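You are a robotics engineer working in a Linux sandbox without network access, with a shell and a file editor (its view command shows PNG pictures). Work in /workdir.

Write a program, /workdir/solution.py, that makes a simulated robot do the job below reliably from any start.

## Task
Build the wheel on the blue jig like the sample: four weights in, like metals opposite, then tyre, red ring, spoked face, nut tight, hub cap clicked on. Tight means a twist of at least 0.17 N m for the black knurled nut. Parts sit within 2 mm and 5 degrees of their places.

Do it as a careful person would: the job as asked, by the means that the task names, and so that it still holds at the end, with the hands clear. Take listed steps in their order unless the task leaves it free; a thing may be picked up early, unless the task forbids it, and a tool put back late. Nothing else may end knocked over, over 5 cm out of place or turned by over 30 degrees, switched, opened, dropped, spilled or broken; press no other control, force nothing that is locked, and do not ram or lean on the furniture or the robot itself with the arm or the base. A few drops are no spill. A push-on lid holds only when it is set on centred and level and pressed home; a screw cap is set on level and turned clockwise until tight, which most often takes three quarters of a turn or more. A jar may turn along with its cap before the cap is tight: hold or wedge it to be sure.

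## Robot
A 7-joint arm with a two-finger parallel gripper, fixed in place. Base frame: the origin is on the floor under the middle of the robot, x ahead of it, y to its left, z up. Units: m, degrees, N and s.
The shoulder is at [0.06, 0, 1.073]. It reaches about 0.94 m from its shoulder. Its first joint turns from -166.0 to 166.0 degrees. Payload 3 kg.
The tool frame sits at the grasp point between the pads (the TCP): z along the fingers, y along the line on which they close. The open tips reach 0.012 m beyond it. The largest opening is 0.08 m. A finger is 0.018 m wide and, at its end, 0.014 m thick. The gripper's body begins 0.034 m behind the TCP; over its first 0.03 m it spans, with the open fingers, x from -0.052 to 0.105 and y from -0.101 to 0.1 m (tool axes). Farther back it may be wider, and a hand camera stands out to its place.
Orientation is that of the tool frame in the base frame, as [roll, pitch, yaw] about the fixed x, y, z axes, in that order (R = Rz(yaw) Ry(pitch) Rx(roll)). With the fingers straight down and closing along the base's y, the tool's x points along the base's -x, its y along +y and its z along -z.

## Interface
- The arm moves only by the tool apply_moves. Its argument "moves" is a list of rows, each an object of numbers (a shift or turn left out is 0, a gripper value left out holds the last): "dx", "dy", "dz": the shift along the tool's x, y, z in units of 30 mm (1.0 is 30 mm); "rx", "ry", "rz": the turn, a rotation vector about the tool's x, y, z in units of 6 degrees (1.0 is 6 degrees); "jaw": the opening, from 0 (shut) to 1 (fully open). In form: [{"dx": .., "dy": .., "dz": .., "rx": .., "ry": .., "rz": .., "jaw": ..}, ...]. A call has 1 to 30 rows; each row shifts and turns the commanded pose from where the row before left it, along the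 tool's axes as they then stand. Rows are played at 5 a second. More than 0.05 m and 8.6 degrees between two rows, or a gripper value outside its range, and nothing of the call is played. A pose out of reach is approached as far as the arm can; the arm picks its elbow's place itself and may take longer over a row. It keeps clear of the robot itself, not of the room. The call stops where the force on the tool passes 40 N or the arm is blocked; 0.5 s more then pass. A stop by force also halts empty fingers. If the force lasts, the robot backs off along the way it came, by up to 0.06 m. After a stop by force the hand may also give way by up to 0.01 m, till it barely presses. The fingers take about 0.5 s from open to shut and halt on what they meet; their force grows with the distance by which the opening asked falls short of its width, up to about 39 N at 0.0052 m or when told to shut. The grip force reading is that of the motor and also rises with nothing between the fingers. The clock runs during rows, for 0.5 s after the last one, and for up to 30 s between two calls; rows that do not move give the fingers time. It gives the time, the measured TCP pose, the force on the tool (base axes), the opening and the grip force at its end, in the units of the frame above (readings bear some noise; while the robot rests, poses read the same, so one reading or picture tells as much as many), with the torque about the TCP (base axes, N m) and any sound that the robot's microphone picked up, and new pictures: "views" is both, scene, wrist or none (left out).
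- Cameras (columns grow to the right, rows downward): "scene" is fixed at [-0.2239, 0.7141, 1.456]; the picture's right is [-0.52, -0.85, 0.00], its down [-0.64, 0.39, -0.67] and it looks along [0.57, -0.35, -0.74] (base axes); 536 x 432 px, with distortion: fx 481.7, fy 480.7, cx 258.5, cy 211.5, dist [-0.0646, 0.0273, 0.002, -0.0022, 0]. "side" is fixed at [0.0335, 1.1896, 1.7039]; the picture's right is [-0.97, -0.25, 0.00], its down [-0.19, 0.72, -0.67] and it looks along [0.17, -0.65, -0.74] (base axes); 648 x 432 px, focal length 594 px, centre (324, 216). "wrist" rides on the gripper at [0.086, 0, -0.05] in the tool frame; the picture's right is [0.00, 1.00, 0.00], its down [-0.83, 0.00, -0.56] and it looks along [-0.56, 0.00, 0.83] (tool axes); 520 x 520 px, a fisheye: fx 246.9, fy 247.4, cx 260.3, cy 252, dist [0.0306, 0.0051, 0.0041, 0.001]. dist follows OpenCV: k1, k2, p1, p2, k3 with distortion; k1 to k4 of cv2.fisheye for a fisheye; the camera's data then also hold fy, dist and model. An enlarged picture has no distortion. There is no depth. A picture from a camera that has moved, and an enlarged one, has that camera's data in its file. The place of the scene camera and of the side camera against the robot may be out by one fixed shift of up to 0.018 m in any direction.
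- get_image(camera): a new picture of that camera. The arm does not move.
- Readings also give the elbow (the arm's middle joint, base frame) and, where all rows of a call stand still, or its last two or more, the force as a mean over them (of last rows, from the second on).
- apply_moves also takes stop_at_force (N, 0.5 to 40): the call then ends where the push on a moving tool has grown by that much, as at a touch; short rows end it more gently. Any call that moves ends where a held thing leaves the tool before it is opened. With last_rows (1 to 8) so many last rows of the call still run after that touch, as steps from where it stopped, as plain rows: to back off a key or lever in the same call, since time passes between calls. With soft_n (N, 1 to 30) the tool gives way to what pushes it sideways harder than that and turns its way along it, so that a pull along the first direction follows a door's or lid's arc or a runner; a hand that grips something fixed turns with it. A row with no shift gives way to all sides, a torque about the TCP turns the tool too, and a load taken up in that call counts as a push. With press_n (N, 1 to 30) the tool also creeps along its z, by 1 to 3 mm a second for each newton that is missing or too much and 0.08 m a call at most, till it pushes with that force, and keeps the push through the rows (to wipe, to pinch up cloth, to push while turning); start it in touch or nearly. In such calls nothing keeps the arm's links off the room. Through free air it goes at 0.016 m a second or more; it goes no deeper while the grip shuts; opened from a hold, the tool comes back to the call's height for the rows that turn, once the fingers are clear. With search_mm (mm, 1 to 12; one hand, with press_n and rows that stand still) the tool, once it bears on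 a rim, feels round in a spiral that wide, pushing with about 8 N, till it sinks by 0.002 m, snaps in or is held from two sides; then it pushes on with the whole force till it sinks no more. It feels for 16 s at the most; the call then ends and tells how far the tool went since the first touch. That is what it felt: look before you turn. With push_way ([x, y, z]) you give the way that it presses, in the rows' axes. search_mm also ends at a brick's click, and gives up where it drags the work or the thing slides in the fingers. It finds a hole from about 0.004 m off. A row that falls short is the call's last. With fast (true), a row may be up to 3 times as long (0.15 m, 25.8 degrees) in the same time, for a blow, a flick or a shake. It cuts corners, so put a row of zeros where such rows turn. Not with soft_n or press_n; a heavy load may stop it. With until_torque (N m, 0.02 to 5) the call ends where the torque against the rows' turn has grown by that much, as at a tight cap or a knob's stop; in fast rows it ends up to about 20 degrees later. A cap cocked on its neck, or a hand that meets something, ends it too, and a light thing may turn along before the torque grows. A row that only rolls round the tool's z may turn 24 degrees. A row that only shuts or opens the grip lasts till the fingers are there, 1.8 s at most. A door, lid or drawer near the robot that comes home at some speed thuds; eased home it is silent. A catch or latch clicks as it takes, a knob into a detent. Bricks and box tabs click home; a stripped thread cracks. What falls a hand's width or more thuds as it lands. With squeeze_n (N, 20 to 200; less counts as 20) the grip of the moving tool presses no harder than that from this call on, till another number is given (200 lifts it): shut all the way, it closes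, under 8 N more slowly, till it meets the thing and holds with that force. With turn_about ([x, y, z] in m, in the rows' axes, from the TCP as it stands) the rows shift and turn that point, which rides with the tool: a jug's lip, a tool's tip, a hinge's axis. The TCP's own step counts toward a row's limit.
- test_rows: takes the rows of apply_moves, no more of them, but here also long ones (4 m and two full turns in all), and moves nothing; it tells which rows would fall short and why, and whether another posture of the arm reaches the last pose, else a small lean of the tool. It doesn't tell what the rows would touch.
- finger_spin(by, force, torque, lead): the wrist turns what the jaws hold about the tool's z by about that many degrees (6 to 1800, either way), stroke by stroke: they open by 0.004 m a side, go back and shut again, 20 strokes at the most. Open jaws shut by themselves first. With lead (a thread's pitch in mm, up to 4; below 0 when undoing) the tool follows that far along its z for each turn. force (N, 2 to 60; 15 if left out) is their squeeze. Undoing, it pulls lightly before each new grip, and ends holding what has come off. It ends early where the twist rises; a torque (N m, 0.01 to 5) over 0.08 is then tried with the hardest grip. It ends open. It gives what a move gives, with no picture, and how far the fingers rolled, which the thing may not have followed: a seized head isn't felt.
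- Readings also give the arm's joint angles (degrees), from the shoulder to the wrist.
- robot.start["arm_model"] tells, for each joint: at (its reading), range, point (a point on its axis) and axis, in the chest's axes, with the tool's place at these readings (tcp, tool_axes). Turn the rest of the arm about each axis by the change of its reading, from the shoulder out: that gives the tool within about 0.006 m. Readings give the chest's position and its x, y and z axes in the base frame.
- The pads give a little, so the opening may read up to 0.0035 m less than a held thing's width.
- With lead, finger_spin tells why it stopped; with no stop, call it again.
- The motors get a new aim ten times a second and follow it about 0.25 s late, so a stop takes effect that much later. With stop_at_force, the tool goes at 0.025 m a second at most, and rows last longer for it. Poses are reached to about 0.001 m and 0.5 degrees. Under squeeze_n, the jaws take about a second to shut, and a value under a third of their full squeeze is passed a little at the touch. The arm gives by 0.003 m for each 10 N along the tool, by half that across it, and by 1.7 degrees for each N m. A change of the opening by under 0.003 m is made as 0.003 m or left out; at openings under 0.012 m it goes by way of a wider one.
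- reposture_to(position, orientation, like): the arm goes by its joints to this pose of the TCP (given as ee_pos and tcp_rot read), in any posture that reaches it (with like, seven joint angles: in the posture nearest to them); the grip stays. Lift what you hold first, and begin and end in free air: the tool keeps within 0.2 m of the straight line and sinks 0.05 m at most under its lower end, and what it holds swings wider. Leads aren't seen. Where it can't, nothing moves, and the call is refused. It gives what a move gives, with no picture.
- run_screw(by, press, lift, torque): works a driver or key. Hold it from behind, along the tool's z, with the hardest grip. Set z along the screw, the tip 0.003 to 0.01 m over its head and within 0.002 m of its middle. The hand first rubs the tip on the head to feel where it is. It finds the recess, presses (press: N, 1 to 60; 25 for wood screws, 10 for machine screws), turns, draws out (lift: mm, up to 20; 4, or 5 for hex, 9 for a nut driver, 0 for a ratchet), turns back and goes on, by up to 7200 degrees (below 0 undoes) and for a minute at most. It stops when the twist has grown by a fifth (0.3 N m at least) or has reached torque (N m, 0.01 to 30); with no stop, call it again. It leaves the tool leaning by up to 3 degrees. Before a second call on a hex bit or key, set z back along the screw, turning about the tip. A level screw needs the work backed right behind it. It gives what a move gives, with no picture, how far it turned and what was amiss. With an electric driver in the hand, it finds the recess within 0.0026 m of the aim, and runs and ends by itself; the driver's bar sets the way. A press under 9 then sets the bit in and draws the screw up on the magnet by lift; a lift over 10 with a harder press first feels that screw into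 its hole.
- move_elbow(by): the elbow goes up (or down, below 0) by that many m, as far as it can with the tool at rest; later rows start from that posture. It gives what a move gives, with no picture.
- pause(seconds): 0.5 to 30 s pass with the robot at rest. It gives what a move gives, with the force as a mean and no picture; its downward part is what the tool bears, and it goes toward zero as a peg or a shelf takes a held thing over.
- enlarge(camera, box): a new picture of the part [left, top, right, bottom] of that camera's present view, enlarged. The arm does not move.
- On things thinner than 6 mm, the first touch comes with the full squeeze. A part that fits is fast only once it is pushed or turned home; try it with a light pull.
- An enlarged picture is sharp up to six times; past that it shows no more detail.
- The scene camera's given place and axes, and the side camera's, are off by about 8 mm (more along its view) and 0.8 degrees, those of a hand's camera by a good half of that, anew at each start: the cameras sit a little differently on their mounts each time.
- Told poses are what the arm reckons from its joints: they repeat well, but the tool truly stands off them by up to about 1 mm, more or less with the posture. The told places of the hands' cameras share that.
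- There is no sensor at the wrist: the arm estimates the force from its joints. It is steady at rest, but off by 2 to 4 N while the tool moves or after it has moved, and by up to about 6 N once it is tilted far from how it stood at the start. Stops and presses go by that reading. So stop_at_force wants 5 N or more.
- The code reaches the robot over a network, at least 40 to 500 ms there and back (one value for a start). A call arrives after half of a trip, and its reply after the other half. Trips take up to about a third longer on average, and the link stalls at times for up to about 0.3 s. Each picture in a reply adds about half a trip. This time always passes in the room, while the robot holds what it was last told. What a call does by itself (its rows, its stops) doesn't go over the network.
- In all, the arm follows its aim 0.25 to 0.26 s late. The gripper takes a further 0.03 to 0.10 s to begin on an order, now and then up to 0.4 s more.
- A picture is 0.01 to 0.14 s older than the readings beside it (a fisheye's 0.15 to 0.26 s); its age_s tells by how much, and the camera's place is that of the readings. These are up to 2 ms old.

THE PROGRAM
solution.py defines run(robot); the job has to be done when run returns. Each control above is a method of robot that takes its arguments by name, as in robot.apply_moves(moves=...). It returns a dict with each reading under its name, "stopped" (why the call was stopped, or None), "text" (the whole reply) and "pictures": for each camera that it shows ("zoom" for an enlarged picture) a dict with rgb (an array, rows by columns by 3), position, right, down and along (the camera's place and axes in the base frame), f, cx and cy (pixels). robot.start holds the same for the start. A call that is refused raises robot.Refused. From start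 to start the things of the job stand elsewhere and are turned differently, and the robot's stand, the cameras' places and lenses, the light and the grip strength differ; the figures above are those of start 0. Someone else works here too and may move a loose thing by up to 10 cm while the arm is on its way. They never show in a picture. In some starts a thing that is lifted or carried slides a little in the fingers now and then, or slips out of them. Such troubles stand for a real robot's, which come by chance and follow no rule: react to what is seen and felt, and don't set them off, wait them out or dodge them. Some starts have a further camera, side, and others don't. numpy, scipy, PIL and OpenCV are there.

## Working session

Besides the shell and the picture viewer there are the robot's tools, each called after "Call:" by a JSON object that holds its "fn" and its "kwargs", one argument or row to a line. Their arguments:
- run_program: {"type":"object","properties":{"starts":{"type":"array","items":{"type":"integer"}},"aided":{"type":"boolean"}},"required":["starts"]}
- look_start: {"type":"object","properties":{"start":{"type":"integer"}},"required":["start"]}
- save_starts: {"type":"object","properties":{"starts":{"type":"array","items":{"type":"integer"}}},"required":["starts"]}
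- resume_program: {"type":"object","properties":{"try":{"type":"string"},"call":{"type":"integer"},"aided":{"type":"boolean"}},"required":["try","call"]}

Start 0 reads:
clock: 0.0
ee_pos: [0.328, 0.3577, 1.0962]
tcp_rot: [-180.0, 0.0, -180.0]
ft_force: [0.0, 0.0, 0.0]
torque: [0.0, 0.0, 0.0]
grip_width: 0.08
grip_force: 0.1
joint angles: [52.7, -18.5, 0.5, 134.7, 0.2, 63.8, 53.0]
elbow: [0.0459, -0.0169, 1.399]
chest position: [0.0, -0.0, 1.0731]
chest axes: [[1.0, 0.0, 0.0], [0.0, 1.0, 0.0], [0.0, 0.0, 1.0]]
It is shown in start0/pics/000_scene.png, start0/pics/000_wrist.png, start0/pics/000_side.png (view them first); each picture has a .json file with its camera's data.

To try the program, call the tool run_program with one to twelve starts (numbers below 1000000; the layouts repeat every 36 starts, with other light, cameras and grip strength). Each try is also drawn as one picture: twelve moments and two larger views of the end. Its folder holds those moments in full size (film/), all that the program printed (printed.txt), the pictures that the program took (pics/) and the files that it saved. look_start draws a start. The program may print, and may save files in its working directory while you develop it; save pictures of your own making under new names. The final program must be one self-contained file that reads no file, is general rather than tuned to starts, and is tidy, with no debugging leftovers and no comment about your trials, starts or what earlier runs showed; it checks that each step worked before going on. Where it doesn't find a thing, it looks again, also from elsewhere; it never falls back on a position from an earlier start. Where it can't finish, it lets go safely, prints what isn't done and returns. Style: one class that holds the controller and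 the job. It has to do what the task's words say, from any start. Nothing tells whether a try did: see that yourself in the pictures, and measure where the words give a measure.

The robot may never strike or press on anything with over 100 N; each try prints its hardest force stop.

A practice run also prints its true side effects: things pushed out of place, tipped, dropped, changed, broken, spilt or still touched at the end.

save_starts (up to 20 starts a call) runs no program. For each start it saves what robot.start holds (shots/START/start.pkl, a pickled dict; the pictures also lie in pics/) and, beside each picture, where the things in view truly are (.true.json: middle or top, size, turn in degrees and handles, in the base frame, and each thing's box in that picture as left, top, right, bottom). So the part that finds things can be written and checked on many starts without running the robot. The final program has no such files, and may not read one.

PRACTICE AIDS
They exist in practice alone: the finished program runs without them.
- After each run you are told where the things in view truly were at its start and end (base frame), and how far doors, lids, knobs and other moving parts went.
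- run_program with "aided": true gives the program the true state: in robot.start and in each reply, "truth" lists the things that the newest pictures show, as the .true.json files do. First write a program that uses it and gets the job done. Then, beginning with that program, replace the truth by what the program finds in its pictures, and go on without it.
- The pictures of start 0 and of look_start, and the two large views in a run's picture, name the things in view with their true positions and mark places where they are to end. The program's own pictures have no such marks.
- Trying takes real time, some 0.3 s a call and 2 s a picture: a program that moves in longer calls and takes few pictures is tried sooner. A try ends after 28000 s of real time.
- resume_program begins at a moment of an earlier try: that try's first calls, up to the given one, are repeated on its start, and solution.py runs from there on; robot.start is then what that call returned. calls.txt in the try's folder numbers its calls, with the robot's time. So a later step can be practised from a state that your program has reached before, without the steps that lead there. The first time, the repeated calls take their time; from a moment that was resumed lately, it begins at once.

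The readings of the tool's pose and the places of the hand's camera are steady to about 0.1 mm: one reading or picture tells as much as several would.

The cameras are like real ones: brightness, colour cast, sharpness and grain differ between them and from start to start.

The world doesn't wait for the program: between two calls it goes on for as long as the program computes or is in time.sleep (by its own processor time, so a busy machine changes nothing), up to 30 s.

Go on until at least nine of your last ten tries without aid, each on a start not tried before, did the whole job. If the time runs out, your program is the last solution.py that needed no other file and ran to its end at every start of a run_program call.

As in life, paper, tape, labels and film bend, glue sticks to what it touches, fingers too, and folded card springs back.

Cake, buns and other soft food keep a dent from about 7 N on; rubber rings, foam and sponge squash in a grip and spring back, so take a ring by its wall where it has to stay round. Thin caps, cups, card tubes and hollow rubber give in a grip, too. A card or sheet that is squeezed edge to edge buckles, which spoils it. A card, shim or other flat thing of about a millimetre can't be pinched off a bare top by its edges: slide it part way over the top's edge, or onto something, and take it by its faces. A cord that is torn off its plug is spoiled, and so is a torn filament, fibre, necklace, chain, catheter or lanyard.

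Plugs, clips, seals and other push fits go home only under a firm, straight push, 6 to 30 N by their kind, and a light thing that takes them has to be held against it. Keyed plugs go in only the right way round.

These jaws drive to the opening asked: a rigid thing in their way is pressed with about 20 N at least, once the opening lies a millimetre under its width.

```bash
cd /workdir; ls -laR . | head -50; cat start0/pics/*.json; nproc; free -g; python3 -c "import cv2, scipy, numpy; print(cv2.__version__, scipy.__version__, numpy.__version__)"
```

```text
.:
total 16
drwxr-xr-x  4 agent agent 4096 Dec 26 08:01 .
drwxr-xr-x 22 root  root  4096 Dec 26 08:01 ..
drwxr-xr-x  2 agent agent 4096 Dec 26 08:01 pics
drwxr-xr-x  3 agent agent 4096 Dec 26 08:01 start0

./pics:
total 8
drwxr-xr-x 2 agent agent 4096 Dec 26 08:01 .
drwxr-xr-x 4 agent agent 4096 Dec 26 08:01 ..

./start0:
total 12
drwxr-xr-x 3 agent agent 4096 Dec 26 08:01 .
drwxr-xr-x 4 agent agent 4096 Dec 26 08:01 ..
drwxr-xr-x 2 agent agent 4096 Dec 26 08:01 pics

./start0/pics:
total 1228
drwxr-xr-x 2 agent agent   4096 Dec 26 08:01 .
drwxr-xr-x 3 agent agent   4096 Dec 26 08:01 ..
-rw-r--r-- 1 agent agent    275 Jan  1  1970 000_scene.json
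-rw-r--r-- 1 agent agent 397806 Jan  1  1970 000_scene.png
-rw-r--r-- 1 agent agent    197 Jan  1  1970 000_side.json
-rw-r--r-- 1 agent agent 462030 Jan  1  1970 000_side.png
-rw-r--r-- 1 agent agent    269 Jan  1  1970 000_wrist.json
-rw-r--r-- 1 agent agent 371368 Jan  1  1970 000_wrist.png
{"position": [-0.2239, 0.7141, 1.456], "right": [-0.5202, -0.8541, 0.0], "down": [-0.6361, 0.3874, -0.6674], "along": [0.57, -0.3471, -0.7447], "f": 481.7, "cx": 258.5, "cy": 211.5, "fy": 480.7, "dist": [-0.0646, 0.0273, 0.002, -0.0022, 0], "model": "radial", "age_s": 0.089}{"position": [0.0335, 1.1896, 1.7039], "right": [-0.967, -0.2548, 0.0], "down": [-0.1888, 0.7164, -0.6717], "along": [0.1711, -0.6495, -0.7408], "f": 593.5, "cx": 324.0, "cy": 216.0, "age_s": 0.09}{"position": [0.2411, 0.3573, 1.1466], "right": [0.0004, 1.0, 0.0001], "down": [0.8268, -0.0004, 0.5625], "along": [0.5625, -0.0001, -0.8268], "f": 246.9, "cx": 260.3, "cy": 252.0, "fy": 247.4, "dist": [0.0306, 0.0051, 0.0041, 0.001], "model": "fisheye", "age_s": 0.24}2
               total        used        free      shared  buff/cache   available
Mem:               3           0           3           0           0           3
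Swap:              0           0           0
4.12.0 1.16.1 2.3.5
```

View /workdir/start0/pics/000_scene.png

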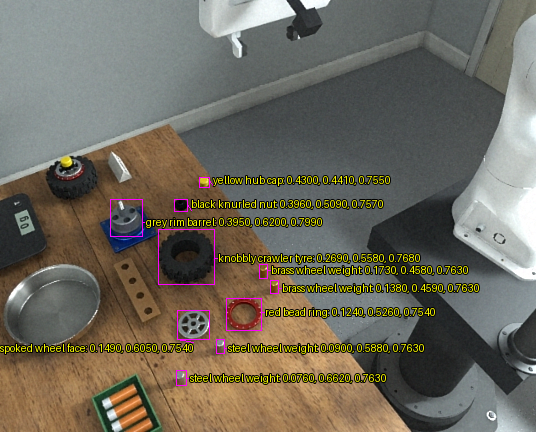

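View /workdir/start0/pics/000_wrist.png

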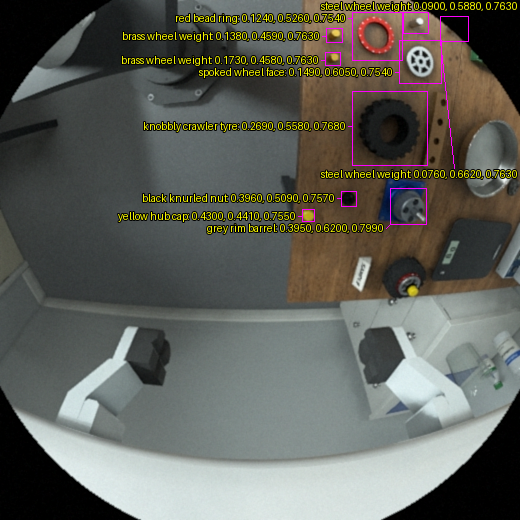

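View /workdir/start0/pics/000_side.png

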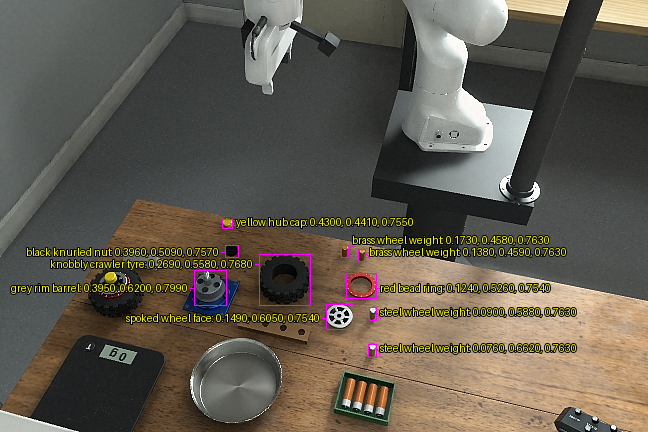

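Call:
{"fn": "save_starts", "kwargs": {
  "starts": [0,1,2,3,4,5,6,7,8,9,10,11,12,13,14,15,16,17,18,19]
}}

```text
shots/0: start.pkl, pics/000_scene.true.json, pics/000_wrist.true.json, pics/000_side.true.json
shots/1: start.pkl, pics/000_scene.true.json, pics/000_wrist.true.json, pics/000_side.true.json
shots/2: start.pkl, pics/000_scene.true.json, pics/000_wrist.true.json, pics/000_side.true.json
shots/3: start.pkl, pics/000_scene.true.json, pics/000_wrist.true.json, pics/000_side.true.json
shots/4: start.pkl, pics/000_scene.true.json, pics/000_wrist.true.json, pics/000_side.true.json
shots/5: start.pkl, pics/000_scene.true.json, pics/000_wrist.true.json, pics/000_side.true.json
shots/6: start.pkl, pics/000_scene.true.json, pics/000_wrist.true.json, pics/000_side.true.json
shots/7: start.pkl, pics/000_scene.true.json, pics/000_wrist.true.json, pics/000_side.true.json
shots/8: start.pkl, pics/000_scene.true.json, pics/000_wrist.true.json, pics/000_side.true.json
shots/9: start.pkl, pics/000_scene.true.json, pics/000_wrist.true.json, pics/000_side.true.json
shots/10: start.pkl, pics/000_scene.true.json, pics/000_wrist.true.json, pics/000_side.true.json
shots/11: start.pkl, pics/000_scene.true.json, pics/000_wrist.true.json, pics/000_side.true.json
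shots/12: start.pkl, pics/000_scene.true.json, pics/000_wrist.true.json, pics/000_side.true.json
shots/13: start.pkl, pics/000_scene.true.json, pics/000_wrist.true.json, pics/000_side.true.json
shots/14: start.pkl, pics/000_scene.true.json, pics/000_wrist.true.json, pics/000_side.true.json
shots/15: start.pkl, pics/000_scene.true.json, pics/000_wrist.true.json, pics/000_side.true.json
shots/16: start.pkl, pics/000_scene.true.json, pics/000_wrist.true.json, pics/000_side.true.json
shots/17: start.pkl, pics/000_scene.true.json, pics/000_wrist.true.json, pics/000_side.true.json
shots/18: start.pkl, pics/000_scene.true.json, pics/000_wrist.true.json, pics/000_side.true.json
shots/19: start.pkl, pics/000_scene.true.json, pics/000_wrist.true.json, pics/000_side.true.json
```

Call:
{"fn": "save_starts", "kwargs": {
  "starts": [20,21,22,23,24,25,26,27,28,29,30,31,32,33,34,35]
}}

```text
shots/20: start.pkl, pics/000_scene.true.json, pics/000_wrist.true.json, pics/000_side.true.json
shots/21: start.pkl, pics/000_scene.true.json, pics/000_wrist.true.json, pics/000_side.true.json
shots/22: start.pkl, pics/000_scene.true.json, pics/000_wrist.true.json, pics/000_side.true.json
shots/23: start.pkl, pics/000_scene.true.json, pics/000_wrist.true.json, pics/000_side.true.json
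shots/24: start.pkl, pics/000_scene.true.json, pics/000_wrist.true.json, pics/000_side.true.json
shots/25: start.pkl, pics/000_scene.true.json, pics/000_wrist.true.json, pics/000_side.true.json
shots/26: start.pkl, pics/000_scene.true.json, pics/000_wrist.true.json, pics/000_side.true.json
shots/27: start.pkl, pics/000_scene.true.json, pics/000_wrist.true.json, pics/000_side.true.json
shots/28: start.pkl, pics/000_scene.true.json, pics/000_wrist.true.json, pics/000_side.true.json
shots/29: start.pkl, pics/000_scene.true.json, pics/000_wrist.true.json, pics/000_side.true.json
shots/30: start.pkl, pics/000_scene.true.json, pics/000_wrist.true.json, pics/000_side.true.json
shots/31: start.pkl, pics/000_scene.true.json, pics/000_wrist.true.json, pics/000_side.true.json
shots/32: start.pkl, pics/000_scene.true.json, pics/000_wrist.true.json, pics/000_side.true.json
shots/33: start.pkl, pics/000_scene.true.json, pics/000_wrist.true.json, pics/000_side.true.json
shots/34: start.pkl, pics/000_scene.true.json, pics/000_wrist.true.json, pics/000_side.true.json
shots/35: start.pkl, pics/000_scene.true.json, pics/000_wrist.true.json, pics/000_side.true.json
```

```bash
cd /workdir; ls shots/0 shots/0/pics; cat shots/0/pics/000_scene.true.json; echo; python3 -c "
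import pickle
d=pickle.load(open('shots/0/start.pkl','rb'))
for k,v in d.items():
    if k=='pictures':
        for c,p in v.items():
            print(c,{a:(b if a!='rgb' else b.shape) for a,b in p.items()})
    else: print(k,v)
"; pip list 2>/dev/null
```

```text
shots/0:
pics
start.pkl

shots/0/pics:
000_scene.json
000_scene.png
000_scene.true.json
000_side.json
000_side.png
000_side.true.json
000_wrist.json
000_wrist.png
000_wrist.true.json
{"time_s": 0.0, "things": [{"name": "brass wheel weight", "centre": [0.173, 0.458, 0.763], "size": [0.012, 0.012, 0.026], "yaw": -21.0, "tilt": 0, "foot_top_z": [0.75, 0.776], "box": [259, 264, 267, 278]}, {"name": "brass wheel weight", "centre": [0.138, 0.459, 0.763], "size": [0.012, 0.012, 0.026], "yaw": -23.0, "tilt": 0, "foot_top_z": [0.75, 0.776], "box": [270, 280, 278, 293]}, {"name": "steel wheel weight", "centre": [0.09, 0.588, 0.763], "size": [0.012, 0.012, 0.026], "yaw": 64.0, "tilt": 0, "foot_top_z": [0.75, 0.776], "box": [216, 339, 224, 353]}, {"name": "steel wheel weight", "centre": [0.076, 0.662, 0.763], "size": [0.012, 0.012, 0.026], "yaw": -133.0, "tilt": 0, "foot_top_z": [0.75, 0.776], "box": [176, 370, 186, 385]}, {"name": "knobbly crawler tyre", "centre": [0.269, 0.558, 0.768], "size": [0.096, 0.096, 0.036], "yaw": 152.0, "tilt": 0, "foot_top_z": [0.75, 0.786], "box": [158, 229, 214, 284]}, {"name": "red bead ring", "centre": [0.124, 0.526, 0.754], "size": [0.058, 0.058, 0.008], "yaw": 13.0, "tilt": 0, "foot_top_z": [0.75, 0.758], "box": [226, 298, 261, 330]}, {"name": "spoked wheel face", "centre": [0.149, 0.605, 0.754], "size": [0.05, 0.05, 0.009], "yaw": 4.0, "tilt": 0, "foot_top_z": [0.75, 0.759], "box": [177, 310, 209, 339]}, {"name": "black knurled nut", "centre": [0.396, 0.509, 0.757], "size": [0.025, 0.025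, 0.014], "yaw": 124.0, "tilt": 0, "foot_top_z": [0.75, 0.763], "box": [174, 199, 187, 211]}, {"name": "yellow hub cap", "centre": [0.43, 0.441, 0.755], "size": [0.02, 0.02, 0.011], "yaw": -138.0, "tilt": 0, "foot_top_z": [0.75, 0.761], "box": [199, 177, 209, 187]}, {"name": "grey rim barrel", "centre": [0.395, 0.62, 0.799], "size": [0.058, 0.058, 0.066], "yaw": 0.0, "tilt": 0, "foot_top_z": [0.766, 0.832], "box": [110, 199, 142, 236]}]}
stopped None
text clock: 0.0
ee_pos: [0.328, 0.3577, 1.0962]
tcp_rot: [-180.0, 0.0, -180.0]
ft_force: [0.0, 0.0, 0.0]
torque: [0.0, 0.0, 0.0]
grip_width: 0.08
grip_force: 0.1
joint angles: [52.7, -18.5, 0.5, 134.7, 0.2, 63.8, 53.0]
elbow: [0.0459, -0.0169, 1.399]
chest position: [0.0, -0.0, 1.0731]
chest axes: [[1.0, 0.0, 0.0], [0.0, 1.0, 0.0], [0.0, 0.0, 1.0]]
clock 0.0
ee_pos [0.328, 0.3577, 1.0962]
tcp_rot [-180.0, 0.0, -180.0]
ft_force [0.0, 0.0, 0.0]
torque [0.0, 0.0, 0.0]
grip_width 0.08
grip_force 0.1
joint angles [52.7, -18.5, 0.5, 134.7, 0.2, 63.8, 53.0]
elbow [0.0459, -0.0169, 1.399]
chest position [0.0, -0.0, 1.0731]
chest axes [[1.0, 0.0, 0.0], [0.0, 1.0, 0.0], [0.0, 0.0, 1.0]]
scene {'position': array([-0.2239,  0.7141,  1.456 ]), 'right': array([-0.5202, -0.8541,  0.    ]), 'down': array([-0.6361,  0.3874, -0.6674]), 'along': array([ 0.57  , -0.3471, -0.7447]), 'f': 481.7, 'cx': 258.5, 'cy': 211.5, 'fy': 480.7, 'dist': array([-0.0646,  0.0273,  0.002 , -0.0022,  0.    ]), 'model': 'radial', 'age_s': 0.089, 'rgb': (432, 536, 3)}
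wrist {'position': array([0.2411, 0.3573, 1.1466]), 'right': array([4.e-04, 1.e+00, 1.e-04]), 'down': array([ 8.268e-01, -4.000e-04,  5.625e-01]), 'along': array([ 5.625e-01, -1.000e-04, -8.268e-01]), 'f': 246.9, 'cx': 260.3, 'cy': 252.0, 'fy': 247.4, 'dist': array([0.0306, 0.0051, 0.0041, 0.001 ]), 'model': 'fisheye', 'age_s': 0.24, 'rgb': (520, 520, 3)}
side {'position': array([0.0335, 1.1896, 1.7039]), 'right': array([-0.967 , -0.2548,  0.    ]), 'down': array([-0.1888,  0.7164, -0.6717]), 'along': array([ 0.1711, -0.6495, -0.7408]), 'f': 593.5, 'cx': 324.0, 'cy': 216.0, 'age_s': 0.09, 'rgb': (432, 648, 3)}
arm_model {'at': [52.66, -18.51, 0.47, 134.69, 0.19, 63.82, 53.01], 'range': [[-164.0, 164.0], [-99.0, 99.0], [-164.0, 164.0], [6.0, 174.0], [-164.0, 164.0], [-33.0, 179.0], [-209.0, 119.0]], 'point': [[0.06, 0.0, 0.0], [0.06, 0.0, 0.0], [-0.0008, -0.0798, 0.2997], [0.0461, -0.0171, 0.3258], [0.275, 0.2874, 0.2304], [0.275, 0.2874, 0.2304], [0.3279, 0.3577, 0.1234]], 'axis': [[0.0, 0.0, 1.0], [-0.7951, 0.6065, 0.0], [-0.1925, -0.2524, 0.9483], [-0.7998, 0.6003, -0.0026], [0.5396, 0.717, -0.4412], [-0.7989, 0.6015, 0.0004], [-0.0003, 0.0002, -1.0]], 'slides': [False, False, False, False, False, False, False], 'tcp': [0.3279, 0.3578, 0.0234], 'tool_axes': [[-1.0, -0.0002, 0.0003], [-0.0002, 1.0, 0.0002], [-0.0003, 0.0002, -1.0]]}
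```

```bash
cd /workdir; mkdir -p tmp; python3 -c "
import pickle, json, numpy as np, cv2
ims=[]
for s in range(36):
    d=pickle.load(open(f'shots/{s}/start.pkl','rb'))
    T={}
    for c in d['pictures']:
        t=json.load(open(f'shots/{s}/pics/000_{c}.true.json'))
        for th in t['things']:
            T[(th['name'],tuple(th['centre']))]=th
    print(s,d['ee_pos'],d['tcp_rot'],d['joint angles'],d['chest position'],list(d['pictures']),d['arm_model']['point'][0], d['pictures']['scene']['rgb'].shape, d['pictures']['wrist']['rgb'].shape,d['pictures']['wrist']['f'])
    print('   ',' '.join(f\"{k[0].split()[0]}{list(k[1])}\" for k in T))
"
python3 -c "
import pickle, cv2, numpy as np
for cam in ['scene','wrist']:
  for b in range(3):
    ims=[]
    for s in range(b*12,b*12+12):
        d=pickle.load(open(f'/workdir/shots/{s}/start.pkl','rb'))
        im=cv2.resize(d['pictures'][cam]['rgb'][:,:,::-1],(500,420) if cam=='scene' else (480,480))
        cv2.putText(im,str(s),(5,25),0,0.8,(0,255,255),2)
        ims.append(im)
    cv2.imwrite(f'/workdir/tmp/{cam}{b}.png',np.vstack([np.hstack(ims[i*4:i*4+4]) for i in range(3)]))
"
```

```text
0 [0.328, 0.3577, 1.0962] [-180.0, 0.0, -180.0] [52.7, -18.5, 0.5, 134.7, 0.2, 63.8, 53.0] [0.0, -0.0, 1.0731] ['scene', 'wrist', 'side'] [0.06, 0.0, 0.0] (432, 536, 3) (520, 520, 3) 246.9
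    brass[0.173, 0.458, 0.763] brass[0.138, 0.459, 0.763] steel[0.09, 0.588, 0.763] steel[0.076, 0.662, 0.763] knobbly[0.269, 0.558, 0.768] red[0.124, 0.526, 0.754] spoked[0.149, 0.605, 0.754] black[0.396, 0.509, 0.757] yellow[0.43, 0.441, 0.755] grey[0.395, 0.62, 0.799]
1 [-0.0704, 0.4046, 1.0362] [179.9, 0.0, -179.9] [82.7, -20.6, 24.4, 144.1, 10.2, 55.1, 99.7] [-0.0, 0.0001, 1.073] ['scene', 'wrist', 'side'] [0.06, 0.0, 0.0] (432, 536, 3) (520, 520, 3) 246.9
    brass[0.227, 0.646, 0.763] brass[0.299, 0.497, 0.763] steel[0.225, 0.506, 0.763] steel[0.245, 0.738, 0.763] knobbly[0.385, 0.615, 0.768] red[0.216, 0.569, 0.754] spoked[0.178, 0.675, 0.754] black[0.359, 0.506, 0.757] yellow[0.514, 0.504, 0.755]
2 [-0.0423, 0.4368, 1.0298] [180.0, 0.0, 180.0] [54.7, -20.7, 46.9, 140.2, 18.2, 55.6, 89.2] [0.0002, 0.0001, 1.073] ['scene', 'wrist', 'side'] [0.06, 0.0, 0.0] (432, 536, 3) (520, 520, 3) 246.9
    brass[0.038, 0.423, 0.763] brass[0.202, 0.397, 0.763] steel[0.021, 0.467, 0.763] steel[0.174, 0.435, 0.763] knobbly[0.226, 0.511, 0.768] red[0.118, 0.426, 0.754] spoked[0.127, 0.546, 0.754] black[0.309, 0.446, 0.757] yellow[0.384, 0.413, 0.755] fresh[-0.009, 0.7, 0.759] fresh[0.011, 0.7, 0.759] fresh[0.029, 0.7, 0.759] cell[0.02, 0.7, 0.759] fresh[0.048, 0.7, 0.759] wooden[0.207, 0.608, 0.756]
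3 [-0.0643, 0.4106, 1.0354] [180.0, 0.0, 180.0] [75.4, -20.8, 30.4, 143.3, 12.6, 55.5, 96.9] [-0.0, 0.0, 1.073] ['scene', 'wrist', 'side'] [0.06, 0.0, 0.0] (432, 536, 3) (520, 520, 3) 246.9
    brass[0.213, 0.805, 0.763] brass[0.174, 0.676, 0.763] steel[0.312, 0.485, 0.763] steel[0.146, 0.583, 0.763] knobbly[0.325, 0.584, 0.768] red[0.218, 0.549, 0.754] spoked[0.076, 0.602, 0.754] black[0.233, 0.624, 0.757] yellow[0.61, 0.543, 0.755]
4 [0.0081, 0.4657, 1.0926] [-179.9, -0.1, 179.8] [48.6, -20.5, 43.8, 130.9, 15.6, 65.1, 84.0] [0.0, 0.0001, 1.0731] ['scene', 'wrist', 'side'] [0.06, 0.0, 0.0] (432, 536, 3) (520, 520, 3) 246.9
    brass[0.075, 0.557, 0.763] brass[0.074, 0.677, 0.763] steel[0.09, 0.636, 0.763] steel[0.162, 0.665, 0.763] knobbly[0.282, 0.552, 0.768] red[0.111, 0.495, 0.754] spoked[0.163, 0.608, 0.754] black[0.392, 0.463, 0.757] yellow[0.393, 0.724, 0.755] fresh[0.041, 0.75, 0.759] fresh[0.06, 0.75, 0.759] fresh[0.079, 0.75, 0.759] cell[0.07, 0.75, 0.759] fresh[0.098, 0.75, 0.759]
5 [-0.1537, 0.4605, 1.104] [-180.0, 0.0, -180.0] [94.3, -8.8, 19.7, 123.1, 3.2, 65.2, 112.4] [-0.0, -0.0001, 1.073] ['scene', 'wrist', 'side'] [0.06, 0.0, 0.0] (432, 536, 3) (520, 520, 3) 246.9
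    brass[0.133, 0.659, 0.763] brass[0.147, 0.6, 0.763] steel[0.305, 0.602, 0.763] steel[0.206, 0.605, 0.763] knobbly[0.26, 0.688, 0.768] red[0.039, 0.628, 0.754] spoked[0.129, 0.713, 0.754] black[0.147, 0.784, 0.757] yellow[0.44, 0.686, 0.755]
6 [0.3643, 0.306, 1.0637] [-180.0, 0.0, -180.0] [45.1, -19.5, 0.1, 140.6, 0.0, 58.9, 45.1] [0.0002, 0.0001, 1.0729] ['scene', 'wrist', 'side'] [0.06, 0.0, 0.0] (432, 536, 3) (520, 520, 3) 246.9
    brass[0.043, 0.732, 0.763] brass[0.201, 0.483, 0.763] steel[0.227, 0.681, 0.756] steel[0.259, 0.489, 0.763] knobbly[0.274, 0.568, 0.768] red[0.083, 0.65, 0.754] spoked[0.173, 0.558, 0.754] black[0.168, 0.803, 0.757] yellow[0.511, 0.552, 0.755]
7 [-0.0034, 0.426, 1.0565] [-180.0, 0.0, 180.0] [56.8, -24.9, 39.2, 140.8, 17.9, 60.2, 84.1] [0.0, 0.0, 1.073] ['scene', 'wrist', 'side'] [0.06, 0.0, 0.0] (432, 536, 3) (520, 520, 3) 246.9
    brass[0.262, 0.622, 0.763] brass[0.309, 0.514, 0.763] steel[0.153, 0.599, 0.763] steel[0.284, 0.711, 0.763] knobbly[0.387, 0.562, 0.768] red[0.232, 0.528, 0.754] spoked[0.219, 0.688, 0.754] black[0.346, 0.659, 0.757] yellow[0.408, 0.66, 0.755]
8 [0.0188, 0.455, 1.0737] [-180.0, 0.0, 180.0] [60.3, -18.7, 32.7, 135.1, 11.4, 61.2, 86.0] [-0.0, 0.0, 1.0732] ['scene', 'wrist', 'side'] [0.06, 0.0, 0.0] (432, 536, 3) (520, 520, 3) 246.9
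    brass[0.21, 0.672, 0.763] brass[0.134, 0.513, 0.763] steel[0.187, 0.64, 0.763] steel[0.308, 0.708, 0.767] knobbly[0.236, 0.543, 0.768] red[0.064, 0.587, 0.754] spoked[0.135, 0.705, 0.754] black[0.416, 0.745, 0.757] yellow[0.427, 0.559, 0.755]
9 [0.4225, 0.216, 1.0228] [-180.0, 0.0, 180.0] [30.6, -18.2, 0.2, 145.9, 0.1, 52.4, 30.7] [0.0001, -0.0001, 1.0731] ['scene', 'wrist', 'side'] [0.06, 0.0, 0.0] (432, 536, 3) (520, 520, 3) 246.9
    brass[0.288, 0.684, 0.763] brass[0.14, 0.593, 0.763] steel[0.199, 0.542, 0.763] steel[0.264, 0.655, 0.763] knobbly[0.281, 0.568, 0.768] red[0.014, 0.59, 0.754] spoked[0.135, 0.669, 0.754] black[0.485, 0.616, 0.757] yellow[0.368, 0.502, 0.755]
10 [0.3113, 0.4314, 1.0769] [-180.0, 0.0, -179.9] [59.0, -8.4, 0.8, 127.4, 0.1, 61.1, 59.6] [0.0001, -0.0001, 1.0731] ['scene', 'wrist', 'side'] [0.06, 0.0, 0.0] (432, 536, 3) (520, 520, 3) 246.9
    brass[0.276, 0.592, 0.763] brass[0.374, 0.592, 0.763] steel[0.203, 0.511, 0.763] steel[0.264, 0.445, 0.763] knobbly[0.375, 0.511, 0.768] red[0.268, 0.523, 0.754] spoked[0.144, 0.508, 0.754] black[0.197, 0.595, 0.757] yellow[0.564, 0.486, 0.755] wooden[0.357, 0.658, 0.756] grey[0.495, 0.62, 0.799]
11 [-0.023, 0.434, 1.0685] [-179.9, 0.0, -179.9] [50.8, -26.3, 46.2, 137.6, 21.1, 63.0, 83.9] [-0.0, -0.0001, 1.0728] ['scene', 'wrist', 'side'] [0.06, 0.0, 0.0] (432, 536, 3) (520, 520, 3) 246.9
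    brass[0.101, 0.727, 0.763] brass[0.217, 0.572, 0.763] steel[0.229, 0.71, 0.763] steel[0.283, 0.707, 0.763] knobbly[0.295, 0.618, 0.768] red[0.152, 0.556, 0.754] spoked[0.18, 0.681, 0.754] black[0.091, 0.647, 0.757] yellow[0.543, 0.632, 0.755]
12 [0.0275, 0.5127, 1.0163] [179.8, 0.0, -179.9] [81.9, -2.2, 11.6, 129.8, 0.6, 52.2, 93.1] [0.0, -0.0001, 1.0729] ['scene', 'wrist', 'side'] [0.06, 0.0, 0.0] (432, 536, 3) (520, 520, 3) 246.9
    brass[0.262, 0.41, 0.763] brass[0.135, 0.408, 0.763] steel[0.274, 0.608, 0.767] steel[0.208, 0.639, 0.763] knobbly[0.285, 0.509, 0.768] red[0.12, 0.599, 0.754] spoked[0.068, 0.468, 0.754] black[0.492, 0.465, 0.757] yellow[0.483, 0.595, 0.755] fresh[0.041, 0.7, 0.759] fresh[0.06, 0.7, 0.759] fresh[0.079, 0.7, 0.759] cell[0.07, 0.7, 0.759] fresh[0.098, 0.7, 0.759] wooden[0.257, 0.608, 0.756] brass[0.081, 0.895, 0.873]
13 [0.3265, 0.3715, 1.0869] [180.0, -0.1, 180.0] [53.2, -16.3, 1.0, 133.9, 0.4, 62.3, 54.0] [-0.0, -0.0001, 1.073] ['scene', 'wrist', 'side'] [0.06, 0.0, 0.0] (432, 536, 3) (520, 520, 3) 246.9
    brass[0.107, 0.749, 0.763] brass[0.015, 0.625, 0.763] steel[0.056, 0.649, 0.763] steel[-0.004, 0.662, 0.763] knobbly[0.163, 0.626, 0.768] red[0.03, 0.789, 0.754] spoked[0.149, 0.785, 0.754] black[0.106, 0.543, 0.757] yellow[0.396, 0.563, 0.755] sample[0.378, 0.435, 0.763] finished[0.445, 0.502, 0.788] grey[0.293, 0.583, 0.799] parts[0.523, 0.586, 0.769]
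14 [-0.0072, 0.3964, 1.0659] [-180.0, -0.1, 180.0] [59.8, -31.5, 36.8, 144.5, 20.6, 63.2, 82.7] [0.0001, 0.0, 1.073] ['scene', 'wrist', 'side'] [0.06, 0.0, 0.0] (432, 536, 3) (520, 520, 3) 246.9
    brass[0.171, 0.74, 0.763] brass[0.241, 0.749, 0.763] steel[0.404, 0.56, 0.763] steel[0.36, 0.56, 0.763] knobbly[0.367, 0.635, 0.768] red[0.257, 0.632, 0.754] spoked[0.155, 0.656, 0.754] black[0.204, 0.59, 0.757] yellow[0.35, 0.712, 0.755]
15 [0.3758, 0.3036, 1.0513] [-180.0, 0.0, -179.9] [43.7, -17.5, 0.1, 140.7, 0.1, 56.9, 43.8] [-0.0, -0.0001, 1.0731] ['scene', 'wrist', 'side'] [0.06, 0.0, 0.0] (432, 536, 3) (520, 520, 3) 246.9
    brass[0.146, 0.585, 0.763] brass[0.138, 0.677, 0.763] steel[0.266, 0.507, 0.763] steel[0.309, 0.503, 0.763] knobbly[0.303, 0.608, 0.768] red[0.096, 0.532, 0.754] spoked[0.213, 0.658, 0.754] black[0.22, 0.53, 0.757] yellow[0.528, 0.587, 0.755]
16 [0.1414, 0.362, 1.1123] [-180.0, 0.0, -180.0] [76.3, -33.3, 0.9, 144.7, 0.5, 68.6, 76.9] [-0.0, 0.0002, 1.0731] ['scene', 'wrist', 'side'] [0.06, 0.0, 0.0] (432, 536, 3) (520, 520, 3) 246.9
    brass[0.26, 0.714, 0.763] brass[-0.001, 0.61, 0.763] steel[0.229, 0.728, 0.763] steel[0.239, 0.772, 0.767] knobbly[0.218, 0.641, 0.768] red[0.098, 0.608, 0.754] spoked[0.118, 0.698, 0.754] black[0.367, 0.624, 0.757] yellow[0.216, 0.556, 0.755]
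17 [-0.1151, 0.4677, 1.0195] [-180.0, 0.0, -180.0] [70.4, -6.1, 39.6, 132.1, 4.8, 52.7, 106.9] [0.0, -0.0002, 1.073] ['scene', 'wrist', 'side'] [0.06, 0.0, 0.0] (432, 536, 3) (520, 520, 3) 246.9
    brass[0.08, 0.714, 0.763] brass[0.261, 0.786, 0.763] steel[0.043, 0.613, 0.763] steel[0.082, 0.551, 0.763] knobbly[0.267, 0.635, 0.768] red[0.156, 0.597, 0.754] spoked[0.143, 0.713, 0.754] black[0.234, 0.553, 0.757] yellow[0.216, 0.713, 0.755] brake[-0.224, 0.866, 0.909] steering[-0.243, 0.878, 0.919]
18 [0.5036, 0.1919, 1.0949] [-180.0, 0.0, 180.0] [23.4, -12.0, 0.0, 128.5, 0.0, 63.6, 23.4] [-0.0001, -0.0, 1.073] ['scene', 'wrist', 'side'] [0.06, 0.0, 0.0] (432, 536, 3) (520, 520, 3) 246.9
    brass[0.301, 0.6, 0.763] brass[0.23, 0.584, 0.763] steel[0.283, 0.688, 0.763] steel[0.308, 0.658, 0.767] knobbly[0.286, 0.486, 0.768] red[0.008, 0.587, 0.754] spoked[0.111, 0.615, 0.754] black[0.123, 0.535, 0.757] yellow[0.477, 0.601, 0.755]
19 [0.1026, 0.5371, 1.0393] [179.8, -0.1, 179.9] [85.5, 0.3, -0.1, 123.1, 0.2, 56.3, 85.5] [0.0, -0.0002, 1.0732] ['scene', 'wrist', 'side'] [0.06, 0.0, 0.0] (432, 536, 3) (520, 520, 3) 246.9
    brass[0.239, 0.709, 0.763] brass[0.115, 0.63, 0.763] steel[0.334, 0.495, 0.763] steel[0.184, 0.588, 0.763] knobbly[0.384, 0.616, 0.768] red[0.267, 0.544, 0.754] spoked[0.273, 0.632, 0.754] black[0.516, 0.557, 0.757] yellow[0.655, 0.551, 0.755] fresh[0.141, 0.8, 0.759] fresh[0.16, 0.8, 0.759] fresh[0.179, 0.8, 0.759] cell[0.17, 0.8, 0.759] fresh[0.198, 0.8, 0.759] wooden[0.357, 0.708, 0.756]
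20 [0.2633, 0.4627, 1.0954] [180.0, 0.0, -180.0] [66.0, -8.2, 0.2, 124.4, 0.0, 63.8, 66.2] [-0.0001, -0.0001, 1.073] ['scene', 'wrist', 'side'] [0.06, 0.0, 0.0] (432, 536, 3) (520, 520, 3) 246.9
    brass[0.444, 0.61, 0.763] brass[0.343, 0.448, 0.763] steel[0.404, 0.439, 0.763] steel[0.325, 0.593, 0.763] knobbly[0.41, 0.523, 0.768] red[0.252, 0.564, 0.754] spoked[0.267, 0.636, 0.754] black[0.297, 0.466, 0.757] yellow[0.632, 0.564, 0.755] wooden[0.407, 0.658, 0.756] fresh[0.248, 0.75, 0.759] fresh[0.229, 0.75, 0.759] fresh[0.211, 0.75, 0.759] cell[0.22, 0.75, 0.759] fresh[0.192, 0.75, 0.759]
21 [0.4323, 0.2205, 1.0441] [180.0, 0.0, 180.0] [29.1, -18.0, 1.5, 142.3, 0.6, 55.7, 30.2] [-0.0001, 0.0, 1.073] ['scene', 'wrist', 'side'] [0.06, 0.0, 0.0] (432, 536, 3) (520, 520, 3) 246.9
    brass[0.207, 0.568, 0.763] brass[0.114, 0.632, 0.763] steel[0.141, 0.732, 0.763] steel[0.183, 0.599, 0.763] knobbly[0.299, 0.588, 0.768] red[0.041, 0.656, 0.754] spoked[0.184, 0.678, 0.754] black[0.083, 0.741, 0.757] yellow[0.481, 0.717, 0.755]
22 [0.237, 0.4481, 1.0136] [-180.0, 0.0, -180.0] [68.3, -7.1, 0.1, 135.9, 0.0, 51.3, 68.4] [-0.0, -0.0001, 1.073] ['scene', 'wrist', 'side'] [0.06, 0.0, 0.0] (432, 536, 3) (520, 520, 3) 246.9
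    brass[0.225, 0.712, 0.763] brass[0.138, 0.668, 0.763] steel[0.15, 0.59, 0.763] steel[0.078, 0.629, 0.763] knobbly[0.243, 0.6, 0.768] red[0.098, 0.744, 0.754] spoked[0.008, 0.695, 0.754] black[0.453, 0.584, 0.757] yellow[0.375, 0.595, 0.755] grey[0.395, 0.72, 0.799] wooden[0.257, 0.758, 0.756]
23 [-0.1047, 0.4382, 1.1147] [179.9, 0.0, -180.0] [82.8, -17.3, 25.4, 129.0, 8.0, 66.9, 104.0] [0.0, -0.0, 1.073] ['scene', 'wrist', 'side'] [0.06, 0.0, 0.0] (432, 536, 3) (520, 520, 3) 246.9
    brass[0.128, 0.605, 0.763] brass[0.298, 0.664, 0.763] steel[0.332, 0.512, 0.763] steel[0.299, 0.49, 0.763] knobbly[0.317, 0.585, 0.768] red[0.161, 0.493, 0.754] spoked[0.214, 0.586, 0.754] black[0.454, 0.583, 0.757] yellow[0.421, 0.507, 0.755] brake[-0.174, 0.816, 0.909] steering[-0.193, 0.828, 0.919]
24 [0.3561, 0.4322, 1.0599] [-180.0, 0.0, -180.0] [55.4, -3.4, 0.2, 124.3, 0.0, 59.0, 55.6] [-0.0, -0.0001, 1.0731] ['scene', 'wrist', 'side'] [0.06, 0.0, 0.0] (432, 536, 3) (520, 520, 3) 246.9
    brass[0.174, 0.577, 0.763] brass[0.18, 0.489, 0.763] steel[0.066, 0.59, 0.763] steel[0.088, 0.669, 0.763] knobbly[0.269, 0.556, 0.768] red[0.115, 0.506, 0.754] spoked[0.159, 0.632, 0.754] black[0.116, 0.567, 0.757] yellow[0.429, 0.778, 0.755] grey[0.395, 0.67, 0.799] sample[0.56, 0.625, 0.763] wooden[0.257, 0.708, 0.756]
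25 [0.3655, 0.4239, 1.0078] [-179.9, -0.1, 179.9] [54.1, 0.0, 0.1, 128.4, 0.1, 51.7, 54.3] [-0.0, 0.0, 1.073] ['scene', 'wrist', 'side'] [0.06, 0.0, 0.0] (432, 536, 3) (520, 520, 3) 246.9
    brass[0.139, 0.512, 0.763] brass[0.208, 0.643, 0.763] steel[0.238, 0.471, 0.763] steel[0.173, 0.456, 0.763] knobbly[0.329, 0.506, 0.768] red[0.114, 0.657, 0.754] spoked[0.199, 0.525, 0.754] black[0.53, 0.465, 0.757] yellow[0.594, 0.459, 0.755] grey[0.445, 0.62, 0.799] wooden[0.307, 0.658, 0.756] sample[0.61, 0.575, 0.763] finished[0.61, 0.67, 0.788] steel[0.33, 0.785, 0.771]
26 [-0.0052, 0.4533, 1.0642] [-180.0, -0.1, -180.0] [49.8, -21.4, 45.4, 135.5, 17.3, 61.0, 84.5] [0.0, -0.0, 1.073] ['scene', 'wrist', 'side'] [0.06, 0.0, 0.0] (432, 536, 3) (520, 520, 3) 246.9
    brass[0.176, 0.633, 0.763] brass[0.308, 0.839, 0.763] steel[0.23, 0.684, 0.763] steel[0.275, 0.629, 0.763] knobbly[0.308, 0.711, 0.768] red[0.168, 0.777, 0.754] spoked[0.332, 0.606, 0.754] black[0.065, 0.73, 0.757] yellow[0.209, 0.644, 0.755]
27 [0.3637, 0.1979, 1.1092] [-180.0, 0.0, -180.0] [33.0, -34.9, 0.1, 146.3, 0.1, 68.6, 33.1] [-0.0001, -0.0, 1.073] ['scene', 'wrist', 'side'] [0.06, 0.0, 0.0] (432, 536, 3) (520, 520, 3) 246.9
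    brass[0.312, 0.684, 0.763] brass[0.346, 0.623, 0.763] steel[0.381, 0.709, 0.763] steel[0.458, 0.758, 0.767] knobbly[0.421, 0.629, 0.768] red[0.273, 0.574, 0.754] spoked[0.288, 0.749, 0.754] black[0.235, 0.68, 0.757] yellow[0.374, 0.542, 0.755]
28 [0.0366, 0.4365, 1.0484] [180.0, -0.3, 179.8] [59.1, -20.8, 32.4, 140.8, 13.3, 57.6, 82.7] [-0.0, -0.0001, 1.073] ['scene', 'wrist', 'side'] [0.06, 0.0, 0.0] (432, 536, 3) (520, 520, 3) 246.9
    brass[0.13, 0.713, 0.763] brass[0.192, 0.651, 0.763] steel[0.183, 0.703, 0.763] steel[0.3, 0.708, 0.763] knobbly[0.267, 0.635, 0.768] red[0.083, 0.646, 0.754] spoked[0.046, 0.737, 0.754] black[0.154, 0.609, 0.757] yellow[0.245, 0.709, 0.755]
29 [0.3267, 0.3948, 1.018] [179.9, 0.1, 180.0] [54.9, -8.4, 1.0, 136.6, 0.2, 51.7, 55.9] [0.0001, -0.0001, 1.073] ['scene', 'wrist', 'side'] [0.06, 0.0, 0.0] (432, 536, 3) (520, 520, 3) 246.9
    brass[0.565, 0.26, 0.763] brass[0.618, 0.32, 0.763] steel[0.557, 0.125, 0.763] steel[0.642, 0.265, 0.763] knobbly[0.608, 0.051, 0.768] red[0.606, 0.214, 0.754] spoked[0.498, 0.291, 0.754] black[0.686, 0.175, 0.757] yellow[0.538, 0.177, 0.755] brake[0.454, 0.629, 0.909] steering[0.449, 0.651, 0.919] throttle[0.467, 0.655, 0.919] steering[0.443, 0.673, 0.929] throttle[0.462, 0.677, 0.929] transmitter[0.45, 0.689, 0.846] throttle[0.442, 0.716, 0.871]
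30 [0.3288, 0.3565, 1.0945] [-180.0, 0.0, 179.9] [52.5, -18.5, 0.5, 135.0, 0.1, 63.5, 52.9] [-0.0001, 0.0, 1.0729] ['scene', 'wrist', 'side'] [0.06, 0.0, 0.0] (432, 536, 3) (520, 520, 3) 246.9
    brass[0.435, 0.366, 0.763] brass[0.483, 0.223, 0.763] steel[0.512, 0.104, 0.763] steel[0.405, 0.34, 0.763] knobbly[0.57, 0.192, 0.768] red[0.476, 0.318, 0.754] spoked[0.527, 0.4, 0.754] black[0.654, 0.108, 0.757] yellow[0.401, 0.275, 0.755] brake[0.383, 0.7, 0.909] steering[0.378, 0.721, 0.919] throttle[0.397, 0.726, 0.919] steering[0.373, 0.744, 0.929] throttle[0.391, 0.748, 0.929] fresh[0.56, 0.501, 0.759] fresh[0.573, 0.488, 0.759]
31 [0.0716, 0.4452, 1.0309] [-180.0, 0.0, -180.0] [66.8, -15.8, 21.1, 141.1, 6.9, 53.8, 83.1] [-0.0001, 0.0001, 1.073] ['scene', 'wrist', 'side'] [0.06, 0.0, 0.0] (432, 536, 3) (520, 520, 3) 246.9
    brass[0.077, 0.701, 0.763] brass[0.26, 0.581, 0.763] steel[0.204, 0.651, 0.763] steel[0.168, 0.671, 0.763] knobbly[0.282, 0.663, 0.768] red[0.067, 0.643, 0.754] spoked[0.137, 0.76, 0.754] black[0.396, 0.805, 0.757] yellow[0.307, 0.561, 0.755]
32 [-0.0564, 0.4065, 1.0278] [-180.0, 0.0, -180.0] [74.3, -21.5, 30.9, 145.0, 13.4, 54.4, 95.5] [-0.0, 0.0002, 1.0729] ['scene', 'wrist', 'side'] [0.06, 0.0, 0.0] (432, 536, 3) (520, 520, 3) 246.9
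    brass[0.372, 0.589, 0.763] brass[0.141, 0.507, 0.763] steel[0.219, 0.494, 0.763] steel[0.3, 0.548, 0.763] knobbly[0.388, 0.473, 0.768] red[0.195, 0.564, 0.754] spoked[0.189, 0.645, 0.754] black[0.532, 0.455, 0.757] yellow[0.278, 0.504, 0.755] brake[-0.124, 0.766, 0.909] steering[-0.143, 0.778, 0.919] steering[-0.162, 0.789, 0.929] throttle[-0.133, 0.794, 0.919] throttle[-0.153, 0.806, 0.929] transmitter[-0.17, 0.805, 0.846]
33 [0.3582, 0.4301, 1.0558] [-180.0, -0.1, -180.0] [55.0, -3.1, 0.2, 124.6, 0.0, 58.6, 55.3] [0.0001, -0.0002, 1.0729] ['scene', 'wrist', 'side'] [0.06, 0.0, 0.0] (432, 536, 3) (520, 520, 3) 246.9
    brass[0.324, 0.597, 0.763] brass[0.323, 0.682, 0.763] steel[0.273, 0.664, 0.763] steel[0.429, 0.686, 0.763] knobbly[0.438, 0.544, 0.768] red[0.259, 0.485, 0.754] spoked[0.266, 0.609, 0.754] black[0.559, 0.727, 0.757] yellow[0.357, 0.519, 0.755] wooden[0.407, 0.658, 0.756] grey[0.545, 0.62, 0.799]
34 [0.3666, 0.3179, 1.0677] [180.0, 0.0, 180.0] [44.3, -18.0, 1.6, 138.6, 0.6, 59.3, 45.6] [-0.0001, -0.0001, 1.073] ['scene', 'wrist', 'side'] [0.06, 0.0, 0.0] (432, 536, 3) (520, 520, 3) 246.9
    brass[0.441, 0.614, 0.763] brass[0.34, 0.575, 0.763] steel[0.406, 0.594, 0.763] steel[0.32, 0.529, 0.763] knobbly[0.393, 0.472, 0.768] red[0.231, 0.551, 0.754] spoked[0.273, 0.668, 0.754] black[0.636, 0.585, 0.757] yellow[0.524, 0.463, 0.755]
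35 [0.3089, 0.3735, 1.1067] [-180.0, 0.1, -179.8] [61.0, -18.7, -4.3, 133.2, -1.6, 65.4, 57.4] [-0.0, 0.0, 1.073] ['scene', 'wrist', 'side'] [0.06, 0.0, 0.0] (432, 536, 3) (520, 520, 3) 246.9
    brass[0.603, 0.371, 0.763] brass[0.575, 0.274, 0.763] steel[0.62, 0.249, 0.763] steel[0.516, 0.318, 0.763] knobbly[0.57, 0.164, 0.768] red[0.4, 0.307, 0.754] spoked[0.507, 0.41, 0.754] black[0.612, 0.079, 0.757] yellow[0.505, 0.232, 0.755] brake[0.383, 0.7, 0.909] steering[0.378, 0.722, 0.919] throttle[0.396, 0.726, 0.919] steering[0.372, 0.744, 0.929] throttle[0.391, 0.748, 0.929] fresh[0.56, 0.501, 0.759]
```

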